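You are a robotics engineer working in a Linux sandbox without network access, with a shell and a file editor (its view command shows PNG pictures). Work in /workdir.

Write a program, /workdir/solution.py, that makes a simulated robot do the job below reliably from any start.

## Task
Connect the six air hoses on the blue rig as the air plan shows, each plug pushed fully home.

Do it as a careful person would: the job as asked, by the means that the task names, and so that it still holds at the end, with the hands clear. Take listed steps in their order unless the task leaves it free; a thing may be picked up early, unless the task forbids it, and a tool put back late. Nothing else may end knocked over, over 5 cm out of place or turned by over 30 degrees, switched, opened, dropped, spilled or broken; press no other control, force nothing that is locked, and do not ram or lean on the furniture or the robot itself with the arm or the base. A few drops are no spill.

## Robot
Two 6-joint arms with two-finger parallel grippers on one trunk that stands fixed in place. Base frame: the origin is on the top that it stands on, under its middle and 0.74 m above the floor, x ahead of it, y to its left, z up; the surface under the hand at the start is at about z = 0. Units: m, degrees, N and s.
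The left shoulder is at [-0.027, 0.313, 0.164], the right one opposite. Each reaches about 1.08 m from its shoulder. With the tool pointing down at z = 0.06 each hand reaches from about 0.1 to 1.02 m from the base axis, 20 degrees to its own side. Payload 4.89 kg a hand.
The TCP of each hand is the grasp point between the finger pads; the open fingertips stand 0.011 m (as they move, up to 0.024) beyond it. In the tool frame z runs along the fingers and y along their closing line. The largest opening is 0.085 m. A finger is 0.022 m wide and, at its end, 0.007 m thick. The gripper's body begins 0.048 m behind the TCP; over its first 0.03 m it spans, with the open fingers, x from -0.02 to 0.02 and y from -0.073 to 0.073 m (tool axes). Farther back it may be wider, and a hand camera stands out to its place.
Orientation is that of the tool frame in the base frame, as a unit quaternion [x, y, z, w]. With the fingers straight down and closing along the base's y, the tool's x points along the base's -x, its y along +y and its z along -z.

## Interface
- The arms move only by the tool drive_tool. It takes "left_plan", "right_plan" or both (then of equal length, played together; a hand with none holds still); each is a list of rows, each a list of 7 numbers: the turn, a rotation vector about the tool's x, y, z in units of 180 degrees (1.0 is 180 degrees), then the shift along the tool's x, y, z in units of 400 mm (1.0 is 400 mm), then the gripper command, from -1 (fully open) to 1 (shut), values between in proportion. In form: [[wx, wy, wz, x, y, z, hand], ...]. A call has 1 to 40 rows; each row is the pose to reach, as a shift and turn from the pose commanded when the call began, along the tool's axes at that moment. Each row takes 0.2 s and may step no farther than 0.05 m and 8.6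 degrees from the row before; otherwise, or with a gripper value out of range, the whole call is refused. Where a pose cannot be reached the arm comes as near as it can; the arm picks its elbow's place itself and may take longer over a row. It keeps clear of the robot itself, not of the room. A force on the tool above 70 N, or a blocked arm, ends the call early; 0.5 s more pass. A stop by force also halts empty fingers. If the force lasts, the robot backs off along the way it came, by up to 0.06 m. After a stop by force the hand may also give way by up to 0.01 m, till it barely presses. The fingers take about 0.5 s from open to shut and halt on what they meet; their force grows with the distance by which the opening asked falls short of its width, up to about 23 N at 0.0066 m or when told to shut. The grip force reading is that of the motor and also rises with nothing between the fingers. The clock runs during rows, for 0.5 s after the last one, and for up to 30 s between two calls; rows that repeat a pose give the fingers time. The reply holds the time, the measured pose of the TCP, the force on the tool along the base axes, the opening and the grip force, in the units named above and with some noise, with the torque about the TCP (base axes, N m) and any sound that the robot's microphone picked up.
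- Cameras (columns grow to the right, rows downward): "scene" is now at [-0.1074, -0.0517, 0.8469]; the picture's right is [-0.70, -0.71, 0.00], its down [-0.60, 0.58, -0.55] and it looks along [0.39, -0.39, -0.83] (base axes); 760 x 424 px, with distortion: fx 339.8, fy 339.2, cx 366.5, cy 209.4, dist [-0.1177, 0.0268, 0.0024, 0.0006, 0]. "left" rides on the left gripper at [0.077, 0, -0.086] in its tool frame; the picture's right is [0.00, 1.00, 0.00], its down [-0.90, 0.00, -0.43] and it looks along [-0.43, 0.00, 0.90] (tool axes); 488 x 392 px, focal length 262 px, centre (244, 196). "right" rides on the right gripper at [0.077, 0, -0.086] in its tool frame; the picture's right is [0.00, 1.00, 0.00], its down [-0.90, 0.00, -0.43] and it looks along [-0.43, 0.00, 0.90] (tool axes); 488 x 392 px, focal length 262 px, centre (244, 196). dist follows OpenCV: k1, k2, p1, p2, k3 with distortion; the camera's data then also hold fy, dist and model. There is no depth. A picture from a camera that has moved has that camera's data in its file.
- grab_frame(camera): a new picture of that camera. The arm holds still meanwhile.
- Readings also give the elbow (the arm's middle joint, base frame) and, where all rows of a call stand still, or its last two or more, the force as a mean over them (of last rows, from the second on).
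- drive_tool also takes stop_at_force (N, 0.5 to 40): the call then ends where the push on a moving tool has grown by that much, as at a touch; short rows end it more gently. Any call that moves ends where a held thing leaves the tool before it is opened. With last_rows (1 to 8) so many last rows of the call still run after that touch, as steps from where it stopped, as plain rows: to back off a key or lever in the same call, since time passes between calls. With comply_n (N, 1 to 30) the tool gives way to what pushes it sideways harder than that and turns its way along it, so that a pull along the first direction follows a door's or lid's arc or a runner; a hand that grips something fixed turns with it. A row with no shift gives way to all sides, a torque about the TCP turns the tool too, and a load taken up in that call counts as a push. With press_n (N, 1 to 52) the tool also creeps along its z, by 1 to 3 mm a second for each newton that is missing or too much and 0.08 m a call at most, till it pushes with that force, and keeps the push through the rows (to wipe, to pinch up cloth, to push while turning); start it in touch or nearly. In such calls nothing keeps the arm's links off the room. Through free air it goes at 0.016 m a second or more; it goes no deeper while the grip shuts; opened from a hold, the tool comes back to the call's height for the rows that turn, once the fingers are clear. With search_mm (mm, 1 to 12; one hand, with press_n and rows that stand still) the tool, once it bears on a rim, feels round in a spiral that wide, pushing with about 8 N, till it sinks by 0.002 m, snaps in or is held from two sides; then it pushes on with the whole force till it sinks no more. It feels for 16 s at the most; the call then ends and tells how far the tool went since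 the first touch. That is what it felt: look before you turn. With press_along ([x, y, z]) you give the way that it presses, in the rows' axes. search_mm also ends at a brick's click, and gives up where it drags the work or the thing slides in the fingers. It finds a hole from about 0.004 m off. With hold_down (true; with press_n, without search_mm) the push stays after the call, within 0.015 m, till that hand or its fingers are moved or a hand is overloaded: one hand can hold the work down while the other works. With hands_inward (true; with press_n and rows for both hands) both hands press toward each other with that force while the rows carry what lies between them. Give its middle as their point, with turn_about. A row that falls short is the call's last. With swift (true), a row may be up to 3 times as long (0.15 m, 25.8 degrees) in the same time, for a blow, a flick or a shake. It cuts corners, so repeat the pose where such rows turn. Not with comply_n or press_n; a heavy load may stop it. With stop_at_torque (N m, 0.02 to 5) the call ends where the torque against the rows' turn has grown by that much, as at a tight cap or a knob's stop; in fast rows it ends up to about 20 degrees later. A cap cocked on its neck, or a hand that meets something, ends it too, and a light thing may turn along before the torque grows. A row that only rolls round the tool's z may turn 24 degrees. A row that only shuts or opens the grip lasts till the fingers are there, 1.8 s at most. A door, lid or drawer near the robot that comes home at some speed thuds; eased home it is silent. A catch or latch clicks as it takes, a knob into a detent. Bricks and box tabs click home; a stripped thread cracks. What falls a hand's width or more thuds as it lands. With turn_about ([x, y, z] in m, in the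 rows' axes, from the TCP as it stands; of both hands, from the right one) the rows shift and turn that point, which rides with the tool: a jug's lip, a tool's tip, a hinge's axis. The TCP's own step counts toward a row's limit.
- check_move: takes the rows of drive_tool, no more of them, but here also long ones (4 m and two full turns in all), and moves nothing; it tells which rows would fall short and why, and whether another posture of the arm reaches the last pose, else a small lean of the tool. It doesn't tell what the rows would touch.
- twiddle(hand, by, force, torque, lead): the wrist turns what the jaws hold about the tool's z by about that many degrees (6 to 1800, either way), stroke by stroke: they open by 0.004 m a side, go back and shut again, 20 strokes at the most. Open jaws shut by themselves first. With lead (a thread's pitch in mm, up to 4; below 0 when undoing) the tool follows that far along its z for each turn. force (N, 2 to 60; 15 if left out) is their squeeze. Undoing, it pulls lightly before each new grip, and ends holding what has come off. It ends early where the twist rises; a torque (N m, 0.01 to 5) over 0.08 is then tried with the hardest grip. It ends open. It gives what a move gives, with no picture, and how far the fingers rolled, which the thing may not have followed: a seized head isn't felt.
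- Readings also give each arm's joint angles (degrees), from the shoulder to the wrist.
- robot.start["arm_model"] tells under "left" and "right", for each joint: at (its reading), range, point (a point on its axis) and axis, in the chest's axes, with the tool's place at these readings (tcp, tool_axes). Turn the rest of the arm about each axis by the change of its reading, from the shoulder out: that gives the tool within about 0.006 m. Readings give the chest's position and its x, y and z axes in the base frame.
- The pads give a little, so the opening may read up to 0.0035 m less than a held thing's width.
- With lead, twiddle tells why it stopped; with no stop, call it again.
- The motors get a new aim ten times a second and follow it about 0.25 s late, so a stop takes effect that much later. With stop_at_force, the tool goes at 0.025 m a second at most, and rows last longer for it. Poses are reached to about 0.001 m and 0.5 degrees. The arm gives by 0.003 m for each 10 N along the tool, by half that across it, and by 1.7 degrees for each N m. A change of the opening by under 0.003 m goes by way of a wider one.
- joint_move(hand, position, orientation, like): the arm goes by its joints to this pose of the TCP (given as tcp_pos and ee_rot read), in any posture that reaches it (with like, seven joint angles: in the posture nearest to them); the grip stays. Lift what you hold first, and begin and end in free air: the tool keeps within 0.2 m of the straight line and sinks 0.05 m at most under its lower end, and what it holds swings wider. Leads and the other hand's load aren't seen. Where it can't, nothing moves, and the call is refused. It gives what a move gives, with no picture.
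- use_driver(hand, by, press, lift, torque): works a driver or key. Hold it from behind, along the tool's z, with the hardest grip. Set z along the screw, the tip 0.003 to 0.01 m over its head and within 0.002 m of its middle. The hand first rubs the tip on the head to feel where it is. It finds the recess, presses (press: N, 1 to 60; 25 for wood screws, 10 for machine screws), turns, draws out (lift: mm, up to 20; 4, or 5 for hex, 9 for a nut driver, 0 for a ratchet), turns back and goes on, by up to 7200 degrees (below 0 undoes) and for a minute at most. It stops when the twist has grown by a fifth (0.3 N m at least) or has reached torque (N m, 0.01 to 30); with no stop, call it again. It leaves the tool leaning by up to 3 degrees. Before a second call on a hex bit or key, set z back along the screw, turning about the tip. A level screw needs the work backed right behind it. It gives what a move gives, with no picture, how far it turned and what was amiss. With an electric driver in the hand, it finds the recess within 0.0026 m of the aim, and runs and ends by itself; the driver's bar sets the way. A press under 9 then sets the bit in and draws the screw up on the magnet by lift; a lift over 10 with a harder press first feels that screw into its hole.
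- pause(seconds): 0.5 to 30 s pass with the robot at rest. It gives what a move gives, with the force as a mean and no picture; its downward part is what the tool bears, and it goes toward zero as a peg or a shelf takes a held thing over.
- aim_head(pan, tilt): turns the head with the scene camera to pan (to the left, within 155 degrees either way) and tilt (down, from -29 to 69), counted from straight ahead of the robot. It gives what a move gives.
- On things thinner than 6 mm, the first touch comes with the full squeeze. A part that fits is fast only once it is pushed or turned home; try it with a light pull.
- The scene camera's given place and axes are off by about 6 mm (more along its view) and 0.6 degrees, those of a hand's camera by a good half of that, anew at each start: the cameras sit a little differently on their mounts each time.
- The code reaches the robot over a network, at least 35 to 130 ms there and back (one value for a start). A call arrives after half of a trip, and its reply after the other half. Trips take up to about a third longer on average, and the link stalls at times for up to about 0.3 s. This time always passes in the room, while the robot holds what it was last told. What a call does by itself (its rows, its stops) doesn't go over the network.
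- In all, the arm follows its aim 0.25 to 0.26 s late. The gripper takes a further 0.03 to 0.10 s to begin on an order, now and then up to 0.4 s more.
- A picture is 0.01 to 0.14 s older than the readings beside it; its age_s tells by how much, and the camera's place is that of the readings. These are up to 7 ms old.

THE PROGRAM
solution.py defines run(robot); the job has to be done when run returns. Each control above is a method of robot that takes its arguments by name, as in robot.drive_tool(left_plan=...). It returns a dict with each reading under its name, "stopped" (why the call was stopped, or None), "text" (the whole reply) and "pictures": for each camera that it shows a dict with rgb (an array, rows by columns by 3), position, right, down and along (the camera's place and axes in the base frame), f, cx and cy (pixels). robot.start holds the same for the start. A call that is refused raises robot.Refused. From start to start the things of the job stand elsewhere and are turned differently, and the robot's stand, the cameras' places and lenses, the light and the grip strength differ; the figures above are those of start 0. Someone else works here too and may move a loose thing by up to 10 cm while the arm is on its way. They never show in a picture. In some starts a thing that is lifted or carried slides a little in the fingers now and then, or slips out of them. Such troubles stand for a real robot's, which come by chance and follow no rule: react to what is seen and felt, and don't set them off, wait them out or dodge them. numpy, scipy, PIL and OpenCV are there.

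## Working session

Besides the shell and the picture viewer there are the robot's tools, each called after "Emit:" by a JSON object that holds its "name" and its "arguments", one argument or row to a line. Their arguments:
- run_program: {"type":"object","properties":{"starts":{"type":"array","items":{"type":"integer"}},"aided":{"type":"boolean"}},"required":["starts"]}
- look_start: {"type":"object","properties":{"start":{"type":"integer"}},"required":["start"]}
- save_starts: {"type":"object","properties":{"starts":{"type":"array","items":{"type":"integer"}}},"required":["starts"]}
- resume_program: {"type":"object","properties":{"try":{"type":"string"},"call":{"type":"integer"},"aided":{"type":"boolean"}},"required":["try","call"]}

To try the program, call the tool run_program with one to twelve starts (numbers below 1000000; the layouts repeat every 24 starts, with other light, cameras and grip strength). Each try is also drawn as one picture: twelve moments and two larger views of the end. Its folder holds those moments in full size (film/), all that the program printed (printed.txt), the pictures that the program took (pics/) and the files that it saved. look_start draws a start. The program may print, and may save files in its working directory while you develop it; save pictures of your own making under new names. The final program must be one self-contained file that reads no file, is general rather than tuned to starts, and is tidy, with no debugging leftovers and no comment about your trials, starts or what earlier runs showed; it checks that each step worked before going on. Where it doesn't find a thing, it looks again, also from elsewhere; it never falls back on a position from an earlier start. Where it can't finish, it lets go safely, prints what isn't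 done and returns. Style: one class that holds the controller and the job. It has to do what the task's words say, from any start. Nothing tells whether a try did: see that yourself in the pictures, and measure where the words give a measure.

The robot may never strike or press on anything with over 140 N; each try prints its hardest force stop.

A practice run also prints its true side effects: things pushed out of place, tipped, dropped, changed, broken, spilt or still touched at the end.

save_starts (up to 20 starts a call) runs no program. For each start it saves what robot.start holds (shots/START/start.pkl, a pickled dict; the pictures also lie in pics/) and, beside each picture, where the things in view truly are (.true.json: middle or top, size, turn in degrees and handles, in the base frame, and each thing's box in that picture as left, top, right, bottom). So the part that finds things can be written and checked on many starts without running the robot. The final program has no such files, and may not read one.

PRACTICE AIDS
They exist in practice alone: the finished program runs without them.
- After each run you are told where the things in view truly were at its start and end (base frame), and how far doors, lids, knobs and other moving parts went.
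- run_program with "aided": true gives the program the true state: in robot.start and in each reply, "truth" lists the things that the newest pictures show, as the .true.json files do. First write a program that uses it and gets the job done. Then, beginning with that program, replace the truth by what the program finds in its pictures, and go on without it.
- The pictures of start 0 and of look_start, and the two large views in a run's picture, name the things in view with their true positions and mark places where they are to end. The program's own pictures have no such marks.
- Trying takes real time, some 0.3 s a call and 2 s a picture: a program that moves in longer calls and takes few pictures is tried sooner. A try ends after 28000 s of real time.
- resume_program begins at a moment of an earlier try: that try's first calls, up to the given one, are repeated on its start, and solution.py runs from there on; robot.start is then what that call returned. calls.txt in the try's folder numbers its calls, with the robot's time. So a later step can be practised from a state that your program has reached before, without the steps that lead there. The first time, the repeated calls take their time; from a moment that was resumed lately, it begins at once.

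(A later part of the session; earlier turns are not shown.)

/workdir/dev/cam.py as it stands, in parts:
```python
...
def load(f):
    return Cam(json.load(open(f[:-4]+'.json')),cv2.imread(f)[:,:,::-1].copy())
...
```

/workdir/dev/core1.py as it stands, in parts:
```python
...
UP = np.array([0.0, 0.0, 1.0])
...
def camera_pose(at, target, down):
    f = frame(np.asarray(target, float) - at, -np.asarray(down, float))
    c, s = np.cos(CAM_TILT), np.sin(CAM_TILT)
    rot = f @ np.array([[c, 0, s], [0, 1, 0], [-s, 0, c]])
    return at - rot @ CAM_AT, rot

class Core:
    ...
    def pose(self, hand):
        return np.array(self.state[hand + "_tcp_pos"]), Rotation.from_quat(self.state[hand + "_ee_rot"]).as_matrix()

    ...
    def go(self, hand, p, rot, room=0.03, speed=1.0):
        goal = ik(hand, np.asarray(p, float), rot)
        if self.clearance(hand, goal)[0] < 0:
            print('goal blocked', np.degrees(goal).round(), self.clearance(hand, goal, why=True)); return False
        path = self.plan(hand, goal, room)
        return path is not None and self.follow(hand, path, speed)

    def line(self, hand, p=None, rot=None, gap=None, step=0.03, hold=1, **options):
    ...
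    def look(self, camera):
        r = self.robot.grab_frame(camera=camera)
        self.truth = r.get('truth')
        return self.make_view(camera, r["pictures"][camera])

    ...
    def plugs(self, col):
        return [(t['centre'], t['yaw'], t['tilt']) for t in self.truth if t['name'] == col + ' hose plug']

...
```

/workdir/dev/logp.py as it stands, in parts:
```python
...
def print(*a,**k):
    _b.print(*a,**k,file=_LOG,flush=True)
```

View /workdir/tmp/m.png

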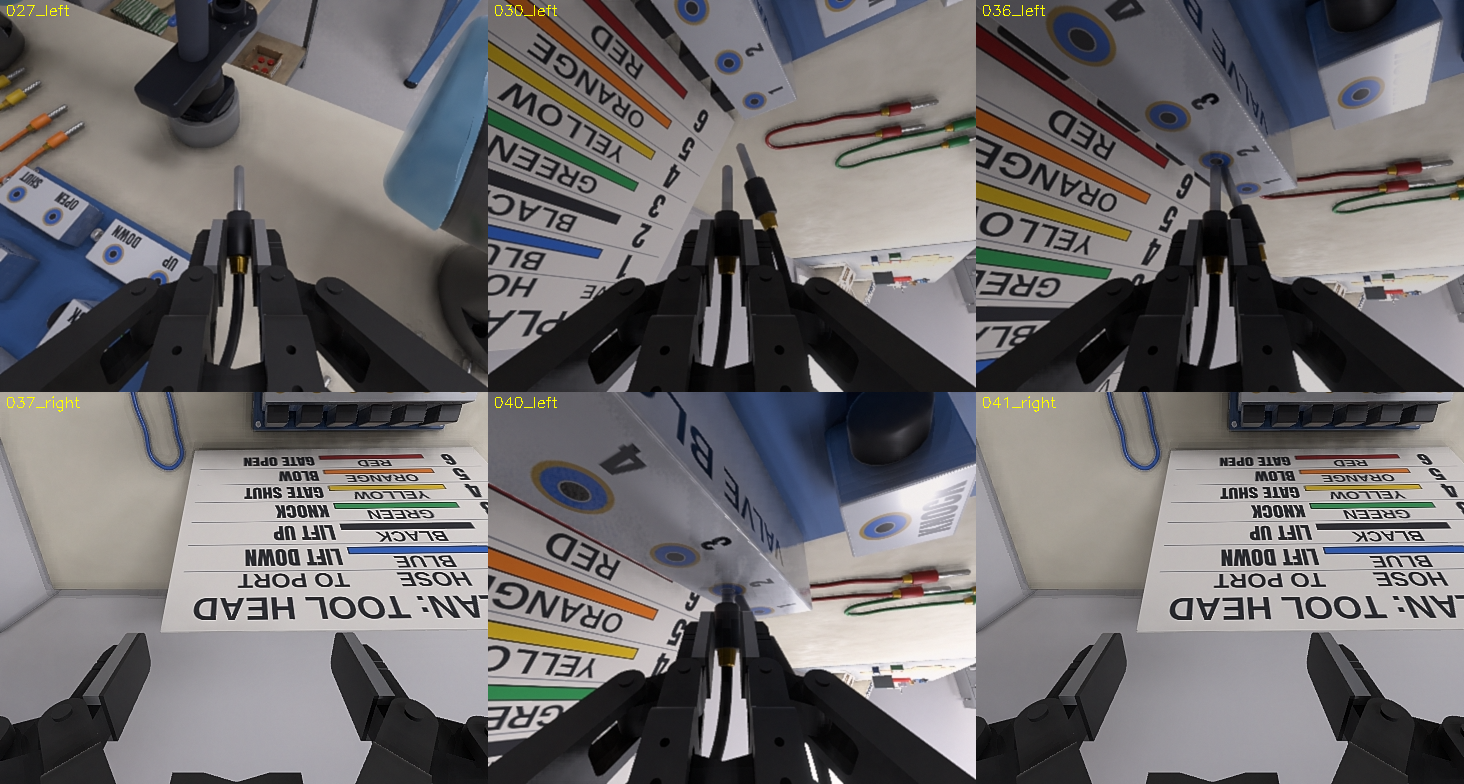

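```bash
cd /workdir; ls; ls dev runs; cat dev/logp.py; cat dev/core1.py
```

```text
dev
pics
runs
shots
solution.py
start0
tmp
dev:
ba.py
base.py
cam.py
core1.py
kin.py
logp.py
mont.py
t1.py
t2.py
t3.py
t4.py
t5.py
t6.py

runs:
002_start1
004_start16
005_start16
006_start16
007_start12
007_start7
008_start10
009_start10
009_start16
010_start10
010_start16
011_start16
import builtins as _b
_LOG=open('log.txt','w')
def print(*a,**k):
    _b.print(*a,**k,file=_LOG,flush=True)
import time, pickle
from types import SimpleNamespace
import cv2
import numpy as np
from scipy.optimize import least_squares
from scipy.spatial.transform import Rotation

HANDS = ("left", "right")
UP = np.array([0.0, 0.0, 1.0])
MIRROR = np.array([1.0, -1.0, 1.0])
SHOULDER = np.array([0.06, -0.42, 0.164])
JOINT_LOW = np.radians([-167, -92, 12, -63, 14, -171])
JOINT_HIGH = np.radians([167, 109, 162.5, 270, 166, 171])

PORTS = {
    "1": (0.069, 0.110, 0.070), "2": (0.069, 0.066, 0.070), "3": (0.069, 0.022, 0.070),
    "4": (0.069, -0.022, 0.070), "5": (0.069, -0.066, 0.070), "6": (0.069, -0.110, 0.070),
    "KNOCK": (-0.012, 0.070, 0.054), "BLOW": (-0.012, -0.064, 0.054),
    "LIFT UP": (-0.089, 0.099, 0.044), "LIFT DOWN": (-0.089, 0.045, 0.044),
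    "GATE OPEN": (-0.089, -0.037, 0.044), "GATE SHUT": (-0.089, -0.091, 0.044),
}
RIG_BOXES = np.array([
    [-0.130, 0.130, -0.140, 0.140, 0.006],
    [0.036, 0.087, -0.128, 0.128, 0.070],
    [0.087, 0.108, -0.126, 0.126, 0.056],
    [-0.043, 0.003, 0.044, 0.093, 0.055],
    [-0.043, 0.003, -0.089, -0.040, 0.055],
    [-0.119, -0.074, 0.021, 0.121, 0.045],
    [-0.119, -0.074, -0.115, -0.015, 0.045],
])

def unit(v):
    v = np.asarray(v, float)
    return v / np.maximum(np.linalg.norm(v, axis=-1, keepdims=True), 1e-12)

def frame(z, x):
    z = unit(z); x = np.asarray(x, float)
    x = unit(x - z * (x * z).sum(-1, keepdims=True))
    return np.stack([x, np.cross(z, x), z], -1)

def link_axes(q):
    a, b, c, d, e5, f = [q[..., i, None] for i in range(6)]
    o = np.zeros_like(a)
    r = np.concatenate([np.cos(a), np.sin(a), o], -1)
    n = np.concatenate([-np.sin(a), np.cos(a), o], -1)
    u = r * np.sin(b) + UP * np.cos(b)
    v = r * np.sin(b + c) + UP * np.cos(b + c)
    e = r * np.cos(b + c - d) - UP * np.sin(b + c - d)
    z = n * np.cos(e5) + np.cross(n, e) * np.sin(e5)
    x = -e * np.cos(f) - np.cross(z, e) * np.sin(f)
    return np.stack([o + UP, n, u, v, e, z, x, np.cross(z, x)], -2)

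def fk(hand, q):
    axes = link_axes(np.asarray(q, float))
    p = SHOULDER + np.array([0, 0.134, 0.425, 0.392, 0.1, 0.242, 0, 0]) @ axes
    x, z = axes[..., 6, :], axes[..., 5, :]
    if hand == "left":
        p, x, z = p * MIRROR, x * MIRROR, z * MIRROR
    return p, np.stack([x, np.cross(z, x), z], -1)

def ik(hand, p, rot):
    x, z = rot[..., 0], rot[..., 2]
    if hand == "left":
        p, x, z = p * MIRROR, x * MIRROR, z * MIRROR
    w = p - 0.242 * z - SHOULDER
    with np.errstate(invalid="ignore", divide="ignore"):
        a = np.arctan2(w[..., 1], w[..., 0]) - np.arcsin(0.134 / np.hypot(w[..., 0], w[..., 1]))
        o = np.zeros_like(a)
        r, n = np.stack([np.cos(a), np.sin(a), o], -1), np.stack([-np.sin(a), np.cos(a), o], -1)
        cos5 = (z * n).sum(-1)
        e = np.cross(unit(z - n * cos5[..., None]), n)
        v = w - 0.1 * e
        out, rise = (v * r).sum(-1), v[..., 2]
        c = np.arccos((out ** 2 + rise ** 2 - 0.425 ** 2 - 0.392 ** 2) / (2 * 0.425 * 0.392))
        b = np.arctan2(out, rise) - np.arctan2(0.392 * np.sin(c), 0.425 + 0.392 * np.cos(c))
        d = (b + c - np.arctan2(-e[..., 2], (e * r).sum(-1)) + 1.33) % (2 * np.pi) - 1.33
        f = np.arctan2(-(x * np.cross(z, e)).sum(-1), -(x * e).sum(-1))
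        return np.stack([(a + np.pi) % (2 * np.pi) - np.pi, b, c, d, np.arccos(cos5), f], -1)

def arm_spheres(gap):
    def chain(a, b, radius, count):
        return [list(c) + [radius] for c in np.linspace(a, b, count)]
    w = [0, 0.134, 0.425, 0.392, 0.1]
    parts = [
        chain([-0.13, 0, 0, 0, 0, 0, 0, 0], [0.02, 0, 0, 0, 0, 0, 0, 0], 0.062, 4),
        chain([0, 0.05, 0, 0, 0, 0, 0, 0], [0, 0.155, 0, 0, 0, 0, 0, 0], 0.062, 3)
        + chain([0, 0.138, 0.05, 0, 0, 0, 0, 0], [0, 0.138, 0.375, 0, 0, 0, 0, 0], 0.052, 7),
        chain([0, 0.02, 0.425, 0, 0, 0, 0, 0], [0, 0.155, 0.425, 0, 0, 0, 0, 0], 0.062, 3)
        + chain([0, 0.007, 0.425, 0.06, 0, 0, 0, 0], [0, 0.007, 0.425, 0.35, 0, 0, 0, 0], 0.042, 7),
        chain([0, -0.013, 0.425, 0.392, 0, 0, 0, 0], [0, 0.095, 0.425, 0.392, 0, 0, 0, 0], 0.043, 3)
        + chain([0, 0.134, 0.425, 0.392, -0.015, 0, 0, 0], [0, 0.134, 0.425, 0.392, 0.06, 0, 0, 0], 0.043, 3)
        + chain(w + [-0.02, 0, 0], w + [0.10, 0, 0], 0.042, 4),
        [w + [0.242 + z, x, y, r] for x, y, z, r in hand_spheres(gap)],
    ]
    table = np.array(sum(parts, []))
    return np.repeat(np.arange(5), [len(p) for p in parts]), table[:, :8], table[:, 8]

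def finger_reach(gap):
    return 0.011 + np.sqrt(0.0575 ** 2 - (0.037 - (0.0854 - gap) / 2) ** 2) - 0.044

def hand_spheres(gap):
    tip, g = finger_reach(gap), gap / 2
    out = [(0, 0, -0.115, 0.040), (0, 0, -0.092, 0.038), (0.083, 0, -0.099, 0.022), (0.055, 0, -0.117, 0.014)]
    for s in (-1, 1):
        out += [(0, s * 0.047, -0.072, 0.020), (0, s * (0.034 + 0.5 * g), tip - 0.068, 0.015),
                (0, s * (0.006 + 0.6 * g), tip - 0.062, 0.018), (0, s * (0.017 + g), tip - 0.047, 0.015)]
        for x in (-0.007, 0.007):
            out += [(x, s * (0.008 + g), tip - 0.028, 0.008), (x, s * (0.005 + g), tip - 0.015, 0.005),
                    (x, s * (0.004 + g), tip - 0.004, 0.004)]
    return out

def box_distance(points, low, high):
    q = np.maximum(low - points, points - high)
    return np.linalg.norm(np.maximum(q, 0), axis=-1) + np.minimum(q.max(-1), 0)

def segment_distance(points, a, b):
    t = np.clip((points - a) @ (b - a) / ((b - a) @ (b - a)), 0, 1)
    return np.linalg.norm(points - a - t[..., None] * (b - a), axis=-1)

def project(view, points):
    c = (np.asarray(points, float) - view.pos) @ view.rot.T
    depth = np.maximum(c[..., 2], 1e-3)
    x, y = c[..., 0] / depth, c[..., 1] / depth
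    if view.dist is not None:
        k1, k2, p1, p2, k3 = view.dist
        r2 = np.minimum(x * x + y * y, 2.5)
        k = 1 + r2 * (k1 + r2 * (k2 + r2 * k3))
        x, y = x * k + 2 * p1 * x * y + p2 * (r2 + 2 * x * x), y * k + p1 * (r2 + 2 * y * y) + 2 * p2 * x * y
    return np.stack([view.f[0] * x + view.c[0], view.f[1] * y + view.c[1]], -1)

def sample(image, uv, border=0):
    flat = np.asarray(uv, np.float32).reshape(-1, 2)
    pad = -len(flat) % 1024
    grid = np.concatenate([flat, np.zeros((pad, 2), np.float32)]).reshape(-1, 1024, 2)
    out = cv2.remap(image, grid, None, cv2.INTER_LINEAR, borderMode=cv2.BORDER_CONSTANT, borderValue=(border,) * 4)
    return out.reshape((-1,) + image.shape[2:])[:len(flat)].reshape(uv.shape[:-1] + image.shape[2:])

def tool_for(along, side, lean):
    t = np.radians(lean)
    return frame(np.sin(t) * along - np.cos(t) * side, np.cos(t) * along + np.sin(t) * side)

CAM_AT = np.array([0.077, 0, -0.086])
CAM_TILT = np.radians(25.5)
def camera_pose(at, target, down):
    f = frame(np.asarray(target, float) - at, -np.asarray(down, float))
    c, s = np.cos(CAM_TILT), np.sin(CAM_TILT)
    rot = f @ np.array([[c, 0, s], [0, 1, 0], [-s, 0, c]])
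    return at - rot @ CAM_AT, rot

class Core:
    def __init__(self, robot):
        self.robot, self.state = robot, robot.start
        self.aim = {h: self.pose(h) for h in HANDS}
        self.gap = {h: (0.0 if self.state[h + "_gripper_force"] > 10 else self.state[h + "_finger_gap"]) for h in HANDS}
        self.mount = {c: np.zeros(6) for c in HANDS + ("scene",)}
        self.rig = None
        self.rng = np.random.default_rng(0)
        self.sightings = []; self.fit = {}

    def pose(self, hand):
        return np.array(self.state[hand + "_tcp_pos"]), Rotation.from_quat(self.state[hand + "_ee_rot"]).as_matrix()

    def joints(self, hand):
        return ik(hand, *self.aim[hand])

    def port(self, name, hand=None):
        fit = self.fit.get(hand)
        if fit is None:
            return self.rig + np.array(PORTS[name])
        return fit[:3] + Rotation.from_rotvec(fit[3:]).apply(PORTS[name])

    def spheres(self, hand, q, gap):
        part, coef, radius = arm_spheres(gap)
        p = SHOULDER + coef @ link_axes(q)
        return part, (p * MIRROR if hand == "left" else p), radius

    def clearance(self, hand, q, gap=None, room=0.0, why=False):
        gap = max(self.gap[hand], 0.014) if gap is None else gap
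        q = np.atleast_2d(q)
        ok = np.all((q >= JOINT_LOW) & (q <= JOINT_HIGH), -1)
        out = np.full(len(q), -1.0)
        if not ok.any():
            return out
        part, p, r = self.spheres(hand, q[ok], gap)
        rel = p - self.rig
        arm = np.where(part < 4, 0.012, 0.0) + r
        free = part > 0
        T = {}
        T['walls'] = np.minimum(0.378 - rel[..., 0], rel[..., 1] + 0.528)[:, free] - r[free] - 0.012
        T['shelf'] = box_distance(rel, np.array([-1.5, -0.6, -1]), np.array([-0.515, -0.14, 0.9]))[:, free] - r[free] - 0.02
        T['table'] = (p[..., 2] - arm - room)[:, part > 2]
        slope = (0.128 + 0.45 * rel[..., 2] - rel[..., 0]) * 0.91
        card = np.stack([slope, np.abs(rel[..., 1]) - 0.33, rel[..., 2] - 0.27], -1)
        T['card'] = (np.linalg.norm(np.maximum(card, 0), axis=-1) + np.minimum(card.max(-1), 0) - arm)[:, free]
        low = rel[:, part > 2]
        T['rig'] = np.min([box_distance(low, np.array([b[0], b[2], 0]), np.array([b[1], b[3], b[4]])) for b in RIG_BOXES], 0) - arm[part > 2] - room
        mast = np.minimum(segment_distance(p, np.array([0.005, 0, 0.1]), np.array([-0.16, 0, 0.92])) - 0.025,
                          box_distance(p, np.array([-0.05, -0.028, 0.09]), np.array([0.09, 0.028, 0.125])))
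        mast = np.minimum(mast, box_distance(p, np.array([-0.045, -0.045, 0]), np.array([0.045, 0.045, 0.09])))
        T['mast'] = mast - r - 0.012
        d = np.linalg.norm(p[:, part > 2, None] - p[:, None, part < 2], axis=-1)
        T['self'] = (d - r[part < 2]).min(-1) - r[part > 2] - 0.035
        d = np.linalg.norm(p[:, part > 3, None] - p[:, None, part == 2], axis=-1)
        T['fore'] = (d - r[part == 2]).min(-1) - r[part > 3] - 0.025
        other = HANDS[hand == "left"]
        _, po, ro = self.spheres(other, self.joints(other), max(self.gap[other], 0.014))
        d2 = (p * p).sum(-1)[..., None] + (po * po).sum(-1) - 2 * p @ po.T
        T['other'] = (np.sqrt(np.maximum(d2, 0)) - ro).min(-1) - r - 0.04
        if why: return {k: round(float(v.min()), 3) for k, v in T.items()}
        out[ok] = np.min([v.min(-1) for v in T.values()], 0)
        return out

    def edge(self, a, b):
        return np.linspace(a, b, int(np.abs((b - a) * [1.6, 1.6, 1.2, 0.8, 0.6, 0.4]).max() / 0.035) + 2)

    def plan(self, hand, goal, room=0.03):
        start = self.joints(hand)
        need = min(0.0, self.clearance(hand, np.array([start, goal]), room=room).min() - 0.002)
        def clear(a, b):
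            return self.clearance(hand, self.edge(a, b), room=room).min() >= need
        if clear(start, goal):
            return [start, goal]
        trees = [([start], [-1]), ([goal], [-1])]
        for turn in range(1500):
            (nodes, parents), (far_nodes, far_parents) = trees[turn % 2], trees[1 - turn % 2]
            mid = start + (goal - start) * self.rng.random()
            target = np.clip(mid + self.rng.normal(size=6) * (0.3 + turn / 300), JOINT_LOW, JOINT_HIGH)
            near = int(np.argmin(np.linalg.norm(np.array(nodes) - target, axis=1)))
            steps = self.edge(nodes[near], target)[:30]
            bad = np.flatnonzero(self.clearance(hand, steps, room=room) < need)
            last = (bad[0] - 2 if len(bad) else len(steps) - 1)
            if last < 2:
                continue
            nodes.append(steps[last]); parents.append(near)
            far = int(np.argmin(np.linalg.norm(np.array(far_nodes) - nodes[-1], axis=1)))
            if clear(nodes[-1], far_nodes[far]):
                halves = []
                for (ns, ps), k in (((nodes, parents), len(nodes) - 1), ((far_nodes, far_parents), far)):
                    halves.append([])
                    while k >= 0:
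                        halves[-1].append(ns[k]); k = ps[k]
                path = halves[turn % 2][::-1] + halves[1 - turn % 2]
                for _ in range(30):
                    s, t = np.sort(self.rng.uniform(0, len(path) - 1, 2)); i, j = int(s), int(t)
                    if i < j:
                        a, b = path[i] + (s - i) * (path[i + 1] - path[i]), path[j] + (t - j) * (path[j + 1] - path[j])
                        if clear(a, b):
                            path = path[:i + 1] + [a, b] + path[j + 1:]
                return path
        return None

    def drive(self, hand, ps, rots, **options):
        p0, r0 = self.aim[hand]
        grip = float(np.clip(1 - 2 * self.gap[hand] / 0.085, -1, 1))
        rows = np.column_stack([Rotation.from_matrix(r0.T @ rots).as_rotvec() / np.pi, (ps - p0) @ r0 / 0.4, np.full(len(ps), grip)])
        t = time.time()
        self.state = self.robot.drive_tool(**{hand + "_plan": rows.tolist()}, **options)
        p, rot = self.pose(hand)
        err = np.linalg.norm(p - ps[-1])
        short = [k for k in self.state if 'out of reach' in k]
        print('drive', hand, len(rows), 't', self.state['time'], 'err', np.round((p - ps[-1]) * 1000, 1), 'F', self.state[hand + '_contact_force'], self.state.get(hand + '_mean force', ''), 'gap', self.state[hand + '_finger_gap'], self.state['stopped'] or '', [self.state[k] for k in short] or '', 'real %.1f' % (time.time() - t))
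        lost = self.state["stopped"] or short or 'press_n' in options
        self.aim[hand] = (p, rot) if lost else (ps[-1], rots[-1])
        return not lost

    def follow(self, hand, path, speed=1.0):
        fine = np.concatenate([self.edge(a, b)[1:] for a, b in zip(path, path[1:])])
        ps, rots = fk(hand, fine)
        keep, last = [], self.aim[hand]
        for k in range(len(fine)):
            nxt = min(k + 1, len(fine) - 1)
            far = np.linalg.norm(ps[nxt] - last[0]) > 0.04 * speed or Rotation.from_matrix(last[1].T @ rots[nxt]).magnitude() > np.radians(8) * speed
            if far or nxt == k:
                keep.append(k); last = ps[k], rots[k]
        keep.append(keep[-1])
        for k in range(0, len(keep), 40):
            if not self.drive(hand, ps[keep[k:k + 40]], rots[keep[k:k + 40]]):
                return False
        return True

    def go(self, hand, p, rot, room=0.03, speed=1.0):
        goal = ik(hand, np.asarray(p, float), rot)
        if self.clearance(hand, goal)[0] < 0:
            print('goal blocked', np.degrees(goal).round(), self.clearance(hand, goal, why=True)); return False
        path = self.plan(hand, goal, room)
        return path is not None and self.follow(hand, path, speed)

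    def line(self, hand, p=None, rot=None, gap=None, step=0.03, hold=1, **options):
        p0, r0 = self.aim[hand]
        p, rot = (p0 if p is None else np.asarray(p, float)), (r0 if rot is None else rot)
        if gap is not None:
            self.gap[hand] = gap
        turn = Rotation.from_matrix(r0.T @ rot).as_rotvec()
        n = max(1, int(np.ceil(max(np.linalg.norm(p - p0) / step, np.linalg.norm(turn) / np.radians(6)))))
        t = np.minimum(np.arange(1, n + hold + 1) / n, 1)[:, None]
        return self.drive(hand, p0 + t * (p - p0), r0 @ Rotation.from_rotvec(t * turn).as_matrix(), **options)

    def settle(self, hand, p, rot):
        for _ in range(3):
            now_p, now_rot = self.pose(hand)
            if np.linalg.norm(now_p - p) < 0.0004 and Rotation.from_matrix(now_rot.T @ rot).magnitude() < 0.006:
                break
            aim_p, aim_rot = self.aim[hand]
            self.line(hand, aim_p + p - now_p, rot @ now_rot.T @ aim_rot, hold=2)

    def make_view(self, camera, d):
        u, _, vt = np.linalg.svd(np.array([d["right"], d["down"], d["along"]], float))
        v = SimpleNamespace(camera=camera, rgb=d["rgb"], given=(np.array(d["position"], float), u @ vt), f=(d["f"], d.get("fy", d["f"])), c=(d["cx"] - 0.5, d["cy"] - 0.5), dist=d.get("dist"))
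        return self.place(v, self.mount[camera])

    def place(self, view, mount):
        pos, rot = view.given
        view.pos, view.rot = pos + mount[:3] @ rot, Rotation.from_rotvec(mount[3:]).as_matrix() @ rot
        return view

    def look(self, camera):
        r = self.robot.grab_frame(camera=camera)
        self.truth = r.get('truth')
        return self.make_view(camera, r["pictures"][camera])

    def spot_ports(self, view, reach=0.008):
        rgb = view.rgb.astype(np.float32) + 8
        blue = np.log(rgb[..., 2] / rgb[..., 0])
        res, half = 0.0005, 24
        k = np.hypot(*np.mgrid[-half:half + 1, -half:half + 1]) * res
        ring = cv2.GaussianBlur((((k > 0.0046) & (k < 0.0078)) - 0.4 * ((k >= 0.0078) & (k < 0.0098))).astype(np.float32), (0, 0), 1.2)
        n = half + int(reach / res)
        grid = np.stack(list(np.mgrid[-n:n + 1, -n:n + 1] * res) + [np.zeros((2 * n + 1,) * 2)], -1)
        found = {}
        for name in PORTS:
            centre = self.port(name, view.camera)
            patch = sample(blue, project(view, centre + grid))
            score = cv2.matchTemplate(patch, ring, cv2.TM_CCOEFF_NORMED)
            i, j = np.unravel_index(score.argmax(), score.shape)
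            if score[i, j] > 0.8 and 0 < min(i, j) and max(i, j) < len(score) - 1:
                def peak(a, b, c):
                    return 0.5 * (a - c) / (a - 2 * b + c)
                shift = np.array([i + peak(*score[i - 1:i + 2, j]), j + peak(*score[i, j - 1:j + 2])]) - (n - half)
                found[name] = project(view, centre + np.append(shift * res, 0))
        return found

    def plugs(self, col):
        return [(t['centre'], t['yaw'], t['tilt']) for t in self.truth if t['name'] == col + ' hose plug']

    def calibrate(self, h, azs):
        views = []
        for az, el in azs:
            a = np.radians(az); e = np.radians(el); d = np.array([np.cos(a), np.sin(a), 0])
            t = self.rig + [-0.01, 0, 0.05] + 0.03 * d
            if self.go(h, *camera_pose(t + 0.3 * (UP * np.sin(e) - d * np.cos(e)), t, d - 0.2 * UP), room=0.05):
                views.append(self.look(h))
        x = np.r_[self.rig, np.zeros(9)]
        for _ in range(2):
            obs = [(v, self.spot_ports(v, 0.012)) for v in views]
            def res(x):
                self.fit[h] = x[:6]; out = [x[3:5] / 0.01, x[6:9] / 0.03, x[9:] / 0.05]
                for v, o in obs:
                    self.place(v, x[6:])
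                    if o: out.append((project(v, [self.port(n, h) for n in o]) - np.array(list(o.values()))).ravel())
                return np.concatenate(out)
            x = least_squares(res, x, loss='soft_l1', f_scale=0.3, x_scale='jac').x; r = res(x)
        self.mount[h] = x[6:]
        print('calib', h, r.std(), repr(x))
```

```bash
cd /workdir; tail -n 80 solution.py; cat runs/011_start16/calls.txt | cut -c1-200; cat runs/011_start16/log.txt | cut -c1-300
```

```text
    def make_view(self, camera, d):
        u, _, vt = np.linalg.svd(np.array([d["right"], d["down"], d["along"]], float))
        v = SimpleNamespace(camera=camera, rgb=d["rgb"], given=(np.array(d["position"], float), u @ vt), f=(d["f"], d.get("fy", d["f"])), c=(d["cx"] - 0.5, d["cy"] - 0.5), dist=d.get("dist"))
        return self.place(v, self.mount[camera])

    def place(self, view, mount):
        pos, rot = view.given
        view.pos, view.rot = pos + mount[:3] @ rot, Rotation.from_rotvec(mount[3:]).as_matrix() @ rot
        return view

    def look(self, camera):
        r = self.robot.grab_frame(camera=camera)
        self.truth = r.get('truth')
        return self.make_view(camera, r["pictures"][camera])

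    def spot_ports(self, view, reach=0.008):
        rgb = view.rgb.astype(np.float32) + 8
        blue = np.log(rgb[..., 2] / rgb[..., 0])
        res, half = 0.0005, 24
        k = np.hypot(*np.mgrid[-half:half + 1, -half:half + 1]) * res
        ring = cv2.GaussianBlur((((k > 0.0046) & (k < 0.0078)) - 0.4 * ((k >= 0.0078) & (k < 0.0098))).astype(np.float32), (0, 0), 1.2)
        n = half + int(reach / res)
        grid = np.stack(list(np.mgrid[-n:n + 1, -n:n + 1] * res) + [np.zeros((2 * n + 1,) * 2)], -1)
        found = {}
        for name in PORTS:
            centre = self.port(name, view.camera)
            patch = sample(blue, project(view, centre + grid))
            score = cv2.matchTemplate(patch, ring, cv2.TM_CCOEFF_NORMED)
            i, j = np.unravel_index(score.argmax(), score.shape)
            if score[i, j] > 0.8 and 0 < min(i, j) and max(i, j) < len(score) - 1:
                def peak(a, b, c):
                    return 0.5 * (a - c) / (a - 2 * b + c)
                shift = np.array([i + peak(*score[i - 1:i + 2, j]), j + peak(*score[i, j - 1:j + 2])]) - (n - half)
                found[name] = project(view, centre + np.append(shift * res, 0))
        return found

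    def plugs(self, col):
        return [(t['centre'], t['yaw'], t['tilt']) for t in self.truth if t['name'] == col + ' hose plug']

    def calibrate(self, h, azs):
        views = []
        for az, el in azs:
            a = np.radians(az); e = np.radians(el); d = np.array([np.cos(a), np.sin(a), 0])
            t = self.rig + [-0.01, 0, 0.05] + 0.03 * d
            if self.go(h, *camera_pose(t + 0.3 * (UP * np.sin(e) - d * np.cos(e)), t, d - 0.2 * UP), room=0.05):
                views.append(self.look(h))
        x = np.r_[self.rig, np.zeros(9)]
        for _ in range(2):
            obs = [(v, self.spot_ports(v, 0.012)) for v in views]
            def res(x):
                self.fit[h] = x[:6]; out = [x[3:5] / 0.01, x[6:9] / 0.03, x[9:] / 0.05]
                for v, o in obs:
                    self.place(v, x[6:])
                    if o: out.append((project(v, [self.port(n, h) for n in o]) - np.array(list(o.values()))).ravel())
                return np.concatenate(out)
            x = least_squares(res, x, loss='soft_l1', f_scale=0.3, x_scale='jac').x; r = res(x)
        self.mount[h] = x[6:]
        print('calib', h, r.std(), repr(x))
def azt(az,th): 
    a=np.radians(az); return tool_for(-UP,np.array([np.cos(a),np.sin(a),0]),th)
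def run(robot):
    b=Core(robot); b.rig=np.array([0.304,-0.010,0]); h='left'; th=50
    b.calibrate(h,[(0,88),(0,55),(-60,55),(-120,70),(60,55)])
    c=np.array([0.159,0.149,0.007]); a=np.radians(-151); f=np.array([np.cos(a),np.sin(a),0])
    R=tool_for(f,UP,th)
    corner=c-0.018*f; corner[2]=0.001
    p=corner-R@np.array([-0.011,0,0.0245])
    sh=R.T@(c+0.001*f-p)
    b.line(h,gap=0.03)
    b.go(h,p+[0,0,0.08],R); b.line(h,p+[0,0,0.005]); b.line(h,p); b.settle(h,p,R); b.look(h)
    b.line(h,gap=0,hold=2); b.look(h)
    b.line(h,p+[0,0,0.16]); b.look(h); print(b.plugs('black'))
    port=b.port('2',h); R2=azt(240,th); p2=port-R2@sh
    b.go(h,p2+[0,0,0.12],R2,room=0.08); b.look(h); print(b.plugs('black'))
    b.go('right',*camera_pose(np.array([0.40,-0.22,0.22]),port+[-0.03,0,0.03],-UP))
    b.line(h,p2+[0,0,0.035]); b.settle(h,p2+[0,0,0.035],R2); b.look(h); print(b.plugs('black'),port); b.look('right')
    b.line(h,hold=0,press_n=12,search_mm=4,press_along=list(R2.T@-UP)); print(b.state['text'])
    b.look(h); print(b.plugs('black')); b.look('right')
    print('depth',b.pose(h)[0]-p2)
1 3.3 s drive_tool
2 3.4 s grab_frame
3 5.4 s drive_tool
4 5.5 s grab_frame
5 9.0 s drive_tool
6 9.1 s grab_frame
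7 12.2 s drive_tool
8 12.3 s grab_frame
9 20.7 s drive_tool
10 20.8 s grab_frame
11 23.0 s drive_tool
12 26.0 s drive_tool
13 27.4 s drive_tool
14 28.5 s drive_tool
15 29.7 s drive_tool
16 30.9 s drive_tool
17 32.1 s drive_tool
18 32.2 s grab_frame
19 33.7 s drive_tool
20 33.8 s grab_frame
21 35.8 s drive_tool
22 35.9 s grab_frame
23 40.6 s drive_tool
24 40.7 s grab_frame
25 42.1 s drive_tool
26 43.4 s drive_tool
27 44.6 s drive_tool
28 45.8 s drive_tool
29 46.0 s grab_frame
30 46.1 s grab_frame
31 51.1 s drive_tool
32 51.2 s grab_frame
33 51.3 s grab_frame
drive left 13 t 3.3 err [-0.5  0.5 -0.6] F [-0.3, -0.2, -0.4]  gap 0.0852   real 1.0
drive left 7 t 5.4 err [ 0.8  0.6 -0. ] F [0.1, -0.6, -0.8]  gap 0.0852   real 0.7
drive left 14 t 9.0 err [-0.4  0.3 -0.5] F [0.0, -0.3, 0.0]  gap 0.0852   real 1.1
drive left 12 t 12.2 err [-0.1  0.1  0.1] F [-0.4, -0.2, 0.0]  gap 0.0852   real 1.2
drive left 39 t 20.7 err [-0.2 -0.  -0.9] F [-0.1, 0.5, -0.1]  gap 0.0852   real 2.5
calib left 0.11087064342626143 array([ 3.04395423e-01, -9.74157363e-03, -1.07236211e-03,  3.72627979e-04,
        9.14324716e-04,  1.64661730e-04,  2.23286524e-03,  1.42701616e-03,
       -3.93957095e-03,  1.61842150e-03, -2.88074956e-03, -3.98208425e-03])
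drive left 2 t 23.0 err [-0.2 -0.  -0.9] F [0.4, -1.3, -0.5] [-0.04, -0.05, 0.09] gap 0.0303   real 0.6
drive left 12 t 26.0 err [ 0.4 -0.1 -0.2] F [0.3, -0.3, 0.6]  gap 0.0303   real 1.1
drive left 4 t 27.4 err [-0.4 -0.3  0.1] F [0.7, -0.1, -0.7]  gap 0.0303   real 0.7
drive left 2 t 28.5 err [-0.4 -0.4  0. ] F [0.8, -0.3, -0.5]  gap 0.0303   real 0.4
drive left 3 t 29.7 err [ 0.5 -0.5  0.1] F [0.2, -0.7, 0.9] [-0.06, -0.04, 0.39] gap 0.0303   real 0.4
drive left 3 t 30.9 err [ 0.1 -0.7  0.4] F [0.0, -0.4, -0.2] [0.12, 0.07, -0.02] gap 0.0303   real 0.4
drive left 3 t 32.1 err [-0.3 -0.9 -0.5] F [0.4, 0.4, 0.4] [0.29, -0.19, 0.25] gap 0.0303   real 0.4
drive left 3 t 33.7 err [-0.3 -0.9 -0.5] F [0.3, 0.6, -0.2] [-0.01, -0.04, 0.13] gap 0.0141   real 0.7
drive left 7 t 35.8 err [-0.1  0.2 -0.5] F [0.0, -0.2, 0.2]  gap 0.0141   real 1.4
[([0.166, 0.204, 0.017], -99.0, 60), ([0.159, 0.149, 0.168], -61.0, 90)]
drive left 20 t 40.6 err [-0.3 -0.5  0. ] F [-0.1, 0.5, -0.1]  gap 0.0141   real 3.5
[([0.365, 0.073, 0.164], -34.0, 17), ([0.373, 0.055, 0.19], -32.0, 1)]
goal blocked [-13.  20. 127.  51.  25.  -5.] {'walls': -0.032, 'shelf': 0.2, 'table': 0.082, 'card': 0.008, 'rig': 0.064, 'mast': 0.167, 'self': 0.14, 'fore': 0.171, 'other': 0.049}
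drive left 4 t 42.1 err [ 0.3  0.3 -0.2] F [-0.8, -0.2, -0.2]  gap 0.0141   real 1.1
drive left 3 t 43.4 err [ 0.7  0.6 -0.3] F [0.3, -0.2, 0.3] [-0.06, 0.02, -0.03] gap 0.0141   real 0.7
drive left 3 t 44.6 err [ 0.1 -0.1 -0.4] F [-0.3, 0.3, 0.0] [0.0, -0.01, 0.14] gap 0.0141   real 0.7
drive left 3 t 45.8 err [ 0.6  0.3 -0.6] F [0.0, 0.7, -0.3] [0.16, 0.23, -0.07] gap 0.0141   real 0.8
[([0.364, 0.068, 0.1], -34.0, 18), ([0.373, 0.055, 0.105], -32.0, 1)] [0.37344854 0.05624372 0.06888912]
drive left 1 t 51.1 err [  0.1  -0.4 -25.8] F [0.5, 0.6, 1.3] [-0.25, 0.58, 3.52] gap 0.0141 stopped in row 1 (left hand): it sank and bears again, or is held from two sides; the commanded pose is now the measured one  real 3.9
time: 51.1
left_tcp_pos: [0.3643, 0.0402, 0.1091]
left_ee_rot: [-0.471, 0.808, 0.18, 0.305]
left_contact_force: [0.5, 0.6, 1.3]
left_mean force: [-0.25, 0.58, 3.52]
left_wrist_torque: [0.02, -0.08, -0.03]
left_finger_gap: 0.0141
left_gripper_force: 41.6
left_joint angles: [52.8, 20.1, 0.0, 107.5, 108.1, 127.4, 120.0]
left_elbow: [0.1429, 0.2997, 0.5617]
right_tcp_pos: [0.5363, -0.1653, 0.3697]
right_ee_rot: [0.0, 1.0, 0.0, 0.0]
right_contact_force: [0.6, 0.2, 0.2]
right_mean force: [-0.17, -0.05, -0.02]
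right_wrist_torque: [0.0, 0.01, -0.03]
right_finger_gap: 0.0854
right_gripper_force: 0.0
right_joint angles: [13.8, 4.3, 0.0, 82.2, 86.5, 90.0, 13.8]
right_elbow: [0.0879, -0.405, 0.5881]
left joints allow a turn about the tool's z of: [290.0, -50.0]
the left tool went since the first touch: [0.0, -0.0005, -0.0094]
chest position: [0.0001, 0.0, 0.1641]
chest axes: [[1.0, 0.0, 0.0], [0.0, 1.0, 0.0], [0.0, 0.0, 1.0]]
head pan, tilt: [0.5, 61.1]
stopped in row 1 (left hand): it sank and bears again, or is held from two sides; the commanded pose is now the measured one
[([0.359, 0.07, 0.098], -34.0, 26), ([0.373, 0.056, 0.08], -32.0, 1)]
depth [-6.11487934e-05 -3.03889835e-04  9.51345895e-03]
```

View /workdir/start0/pics/000_scene.png

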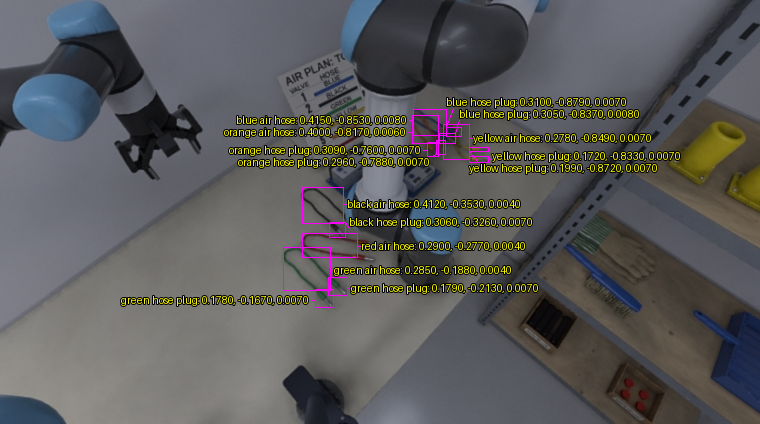

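```bash
cd /workdir; ls runs/011_start16 runs/011_start16/pics runs/011_start16/film; cat dev/cam.py dev/mont.py; python3 -c "
import json;d=json.load(open('shots/16/pics/000_scene.true.json'));print(json.dumps(d)[:3000])"
```

```text
runs/011_start16:
calls.txt
film
film.png
log.txt
pics
printed.txt
solution.py

runs/011_start16/film:
00_0s.png
01_5s.png
02_12s.png
03_12s.png
04_21s.png
05_26s.png
06_32s.png
07_41s.png
08_46s.png
09_46s.png
10_51s.png
11_51s.png

runs/011_start16/pics:
000_left.json
000_left.png
000_right.json
000_right.png
000_scene.json
000_scene.png
002_left.json
002_left.png
005_left.json
005_left.png
007_left.json
007_left.png
010_left.json
010_left.png
013_left.json
013_left.png
023_left.json
023_left.png
025_left.json
025_left.png
027_left.json
027_left.png
030_left.json
030_left.png
036_left.json
036_left.png
037_right.json
037_right.png
040_left.json
040_left.png
041_right.json
041_right.png
import json, cv2, numpy as np
class Cam:
    def __init__(s,d,rgb=None):
        s.p=np.array(d['position'],float); R=np.array([d['right'],d['down'],d['along']],float)
        u,_,vt=np.linalg.svd(R); s.R=u@vt
        s.K=np.array([[d['f'],0,d['cx']],[0,d.get('fy',d['f']),d['cy']],[0,0,1.]]); s.dist=np.array(d.get('dist',[0]*5),float)
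        s.rgb=d.get('rgb',rgb)
    def proj(s,P):
        P=np.asarray(P,float); Q=(P.reshape(-1,3)-s.p)@s.R.T
        uv,_=cv2.projectPoints(Q,np.zeros(3),np.zeros(3),s.K,s.dist); return uv.reshape(P.shape[:-1]+(2,))
    def ray(s,uv):
        uv=np.asarray(uv,float); n=cv2.undistortPoints(uv.reshape(-1,1,2),s.K,s.dist).reshape(-1,2)
        d=np.c_[n,np.ones(len(n))]@s.R; d/=np.linalg.norm(d,axis=1,keepdims=True); return d.reshape(uv.shape[:-1]+(3,))
    def plane(s,uv,z):
        d=s.ray(uv); return s.p+d*((z-s.p[2])/d[...,2:3])
def load(f):
    return Cam(json.load(open(f[:-4]+'.json')),cv2.imread(f)[:,:,::-1].copy())
def tri(cams,uvs):
    A=np.zeros((3,3)); b=np.zeros(3)
    for c,u in zip(cams,uvs):
        d=c.ray(u); M=np.eye(3)-np.outer(d,d); A+=M; b+=M@c.p
    return np.linalg.solve(A,b)
def ortho(c,x0,x1,y0,y1,z=0,res=0.002):
    X,Y=np.meshgrid(np.arange(x1,x0,-res),np.arange(y1,y0,-res),indexing='ij')
    P=np.stack([X,Y,np.full_like(X,z)],-1); uv=c.proj(P).astype(np.float32)
    Q=(P-c.p)@c.R.T
    bad=(Q[...,2]<=0)|(np.hypot(Q[...,0],Q[...,1])>1.7*Q[...,2]); uv[bad]=-10
    return cv2.remap(c.rgb,uv[...,0],uv[...,1],cv2.INTER_CUBIC)
import sys, cv2, numpy as np, os
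def mont(files,out,cols=3,scale=1.0):
    ims=[]
    for f in files:
        im=cv2.imread(f)
        im=cv2.resize(im,None,fx=scale,fy=scale,interpolation=cv2.INTER_CUBIC if scale>1 else cv2.INTER_AREA)
        cv2.putText(im,os.path.basename(f)[:-4],(5,15),0,0.5,(0,255,255),1)
        ims.append(im)
    h=max(i.shape[0] for i in ims); w=max(i.shape[1] for i in ims)
    rows=(len(ims)+cols-1)//cols
    M=np.zeros((rows*h,cols*w,3),np.uint8)
    for k,i in enumerate(ims):
        M[k//cols*h:k//cols*h+i.shape[0],k%cols*w:k%cols*w+i.shape[1]]=i
    cv2.imwrite(out,M)
if __name__=='__main__':
    mont(sys.argv[3:],'/workdir/tmp/m.png',int(sys.argv[1]),float(sys.argv[2]))
{"time_s": 0.0, "things": [{"name": "blue air hose", "centre": [0.396, -0.291, 0.004], "corners": [[0.315, -0.281, 0.007], [0.322, -0.327, 0.007], [0.461, -0.298, 0.003], [0.456, -0.264, 0.003]], "top_z": 0.007, "box": [446, 186, 474, 227]}, {"name": "blue hose plug", "centre": [0.286, -0.286, 0.007], "size": [0.014, 0.014, 0.062], "yaw": -81.0, "tilt": 90, "foot_top_z": [0.0, 0.014], "box": [457, 227, 466, 247]}, {"name": "blue hose plug", "centre": [0.293, -0.331, 0.007], "size": [0.014, 0.014, 0.062], "yaw": -81.0, "tilt": 90, "foot_top_z": [0.0, 0.014], "box": [472, 225, 480, 244]}, {"name": "black air hose", "centre": [0.246, 0.207, 0.004], "corners": [[0.161, 0.204, 0.007], [0.184, 0.164, 0.007], [0.31, 0.205, 0.003], [0.301, 0.243, 0.003]], "top_z": 0.007, "box": [282, 226, 307, 275]}, {"name": "black hose plug", "centre": [0.136, 0.189, 0.007], "size": [0.014, 0.014, 0.062], "yaw": -61.0, "tilt": 90, "foot_top_z": [0.0, 0.014], "box": [290, 275, 300, 295]}, {"name": "black hose plug", "centre": [0.159, 0.149, 0.007], "size": [0.014, 0.014, 0.062], "yaw": -61.0, "tilt": 90, "foot_top_z": [0.0, 0.014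], "box": [305, 267, 316, 287]}, {"name": "green air hose", "centre": [0.27, 0.361, 0.004], "corners": [[0.191, 0.383, 0.007], [0.192, 0.337, 0.007], [0.331, 0.347, 0.003], [0.337, 0.38, 0.003]], "top_z": 0.007, "box": [231, 218, 256, 262]}, {"name": "yellow air hose", "centre": [0.194, -0.311, 0.004], "corners": [[0.113, -0.32, 0.007], [0.253, -0.339, 0.003], [0.261, -0.305, 0.003], [0.121, -0.274, 0.007]], "top_z": 0.007, "box": [464, 243, 485, 292]}, {"name": "orange air hose", "centre": [0.218, -0.205, 0.004], "corners": [[0.137, -0.207, 0.007], [0.275, -0.237, 0.003], [0.285, -0.204, 0.003], [0.149, -0.163, 0.007]], "top_z": 0.007, "box": [423, 236, 449, 286]}, {"name": "orange hose plug", "centre": [0.121, -0.155, 0.007], "size": [0.014, 0.014, 0.062], "yaw": -105.0, "tilt": 90, "foot_top_z": [0.0, 0.014], "box": [418, 281, 426, 304]}, {"name": "orange hose plug", "centre": [0.109, -0.2, 0.007], "size": [0.014, 0.014, 0.062], "yaw": -105.0, "tilt": 90, "foot_top_z": [0.0, 0.014], "box": [436, 286, 443, 308]}, {"name": "red air hose", "centre": [0.348, 0.263, 0.004], "corners": [[0.267, 0.257, 0.007], [0.408, 0.232, 0.003], [0.415, 0.268, 0.003], [0.276, 0.302, 0.007]], "top_z": 0.007, "box": [264, 196, 294, 240]}, {"name": "red hose plug", "centre": [0.248, 0.308, 0.007], "size": [0.014, 0.014, 0.062], "yaw": -102.0, "tilt": 90, "foot_top_z": [0.0, 0.014], "box": [255, 236, 266, 256]}, {"name": "red hose plug", "centre": [0.239, 0.263, 0.007], "size": [0.014, 0.014, 0.062], "yaw": -102.0, "tilt": 90, "foot_top_z": [0.0, 0.014], "box": [270, 240, 280, 259]}, {"name": "air plan", "centre": [0.536, -0.028, 0.133], "size": [0.42, 0.193, 0.265], "yaw": -90.0, "tilt": 0, "foot_top_z": [0.0, 0.265], "box": [300, 96, 455, 193]}]}
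```

```bash
cd /workdir; cat > dev/e1.py <<'EOF'
def snd(b):
    t=b.state['text']
    print([l for l in t.split('\n') if 'sound' in l or 'click' in l or 'heard' in l or 'went' in l], [k for k in b.state if not k.startswith(('left_','right_'))])
def run(robot):
    b=Core(robot); b.rig=np.array([0.304,-0.010,0]); h='left'
    b.go('right',*camera_pose(np.array([0.30,-0.20,0.16]),np.array([0.37,0.056,0.10]),-UP))
    b.look('right'); print(b.plugs('black'))
    p0,R=b.aim[h]
    for k in range(1,9):
        b.line(h,p0-UP*0.002*k,hold=2); snd(b); print(k, b.pose(h)[0]-p0)
        if k%2==0: b.look('right'); print(b.plugs('black'))
        if b.state['left_contact_force'][2]>20: break
    b.look(h)
EOF
cat dev/logp.py dev/core1.py dev/e1.py > solution.py
```

```text
(no output)
```

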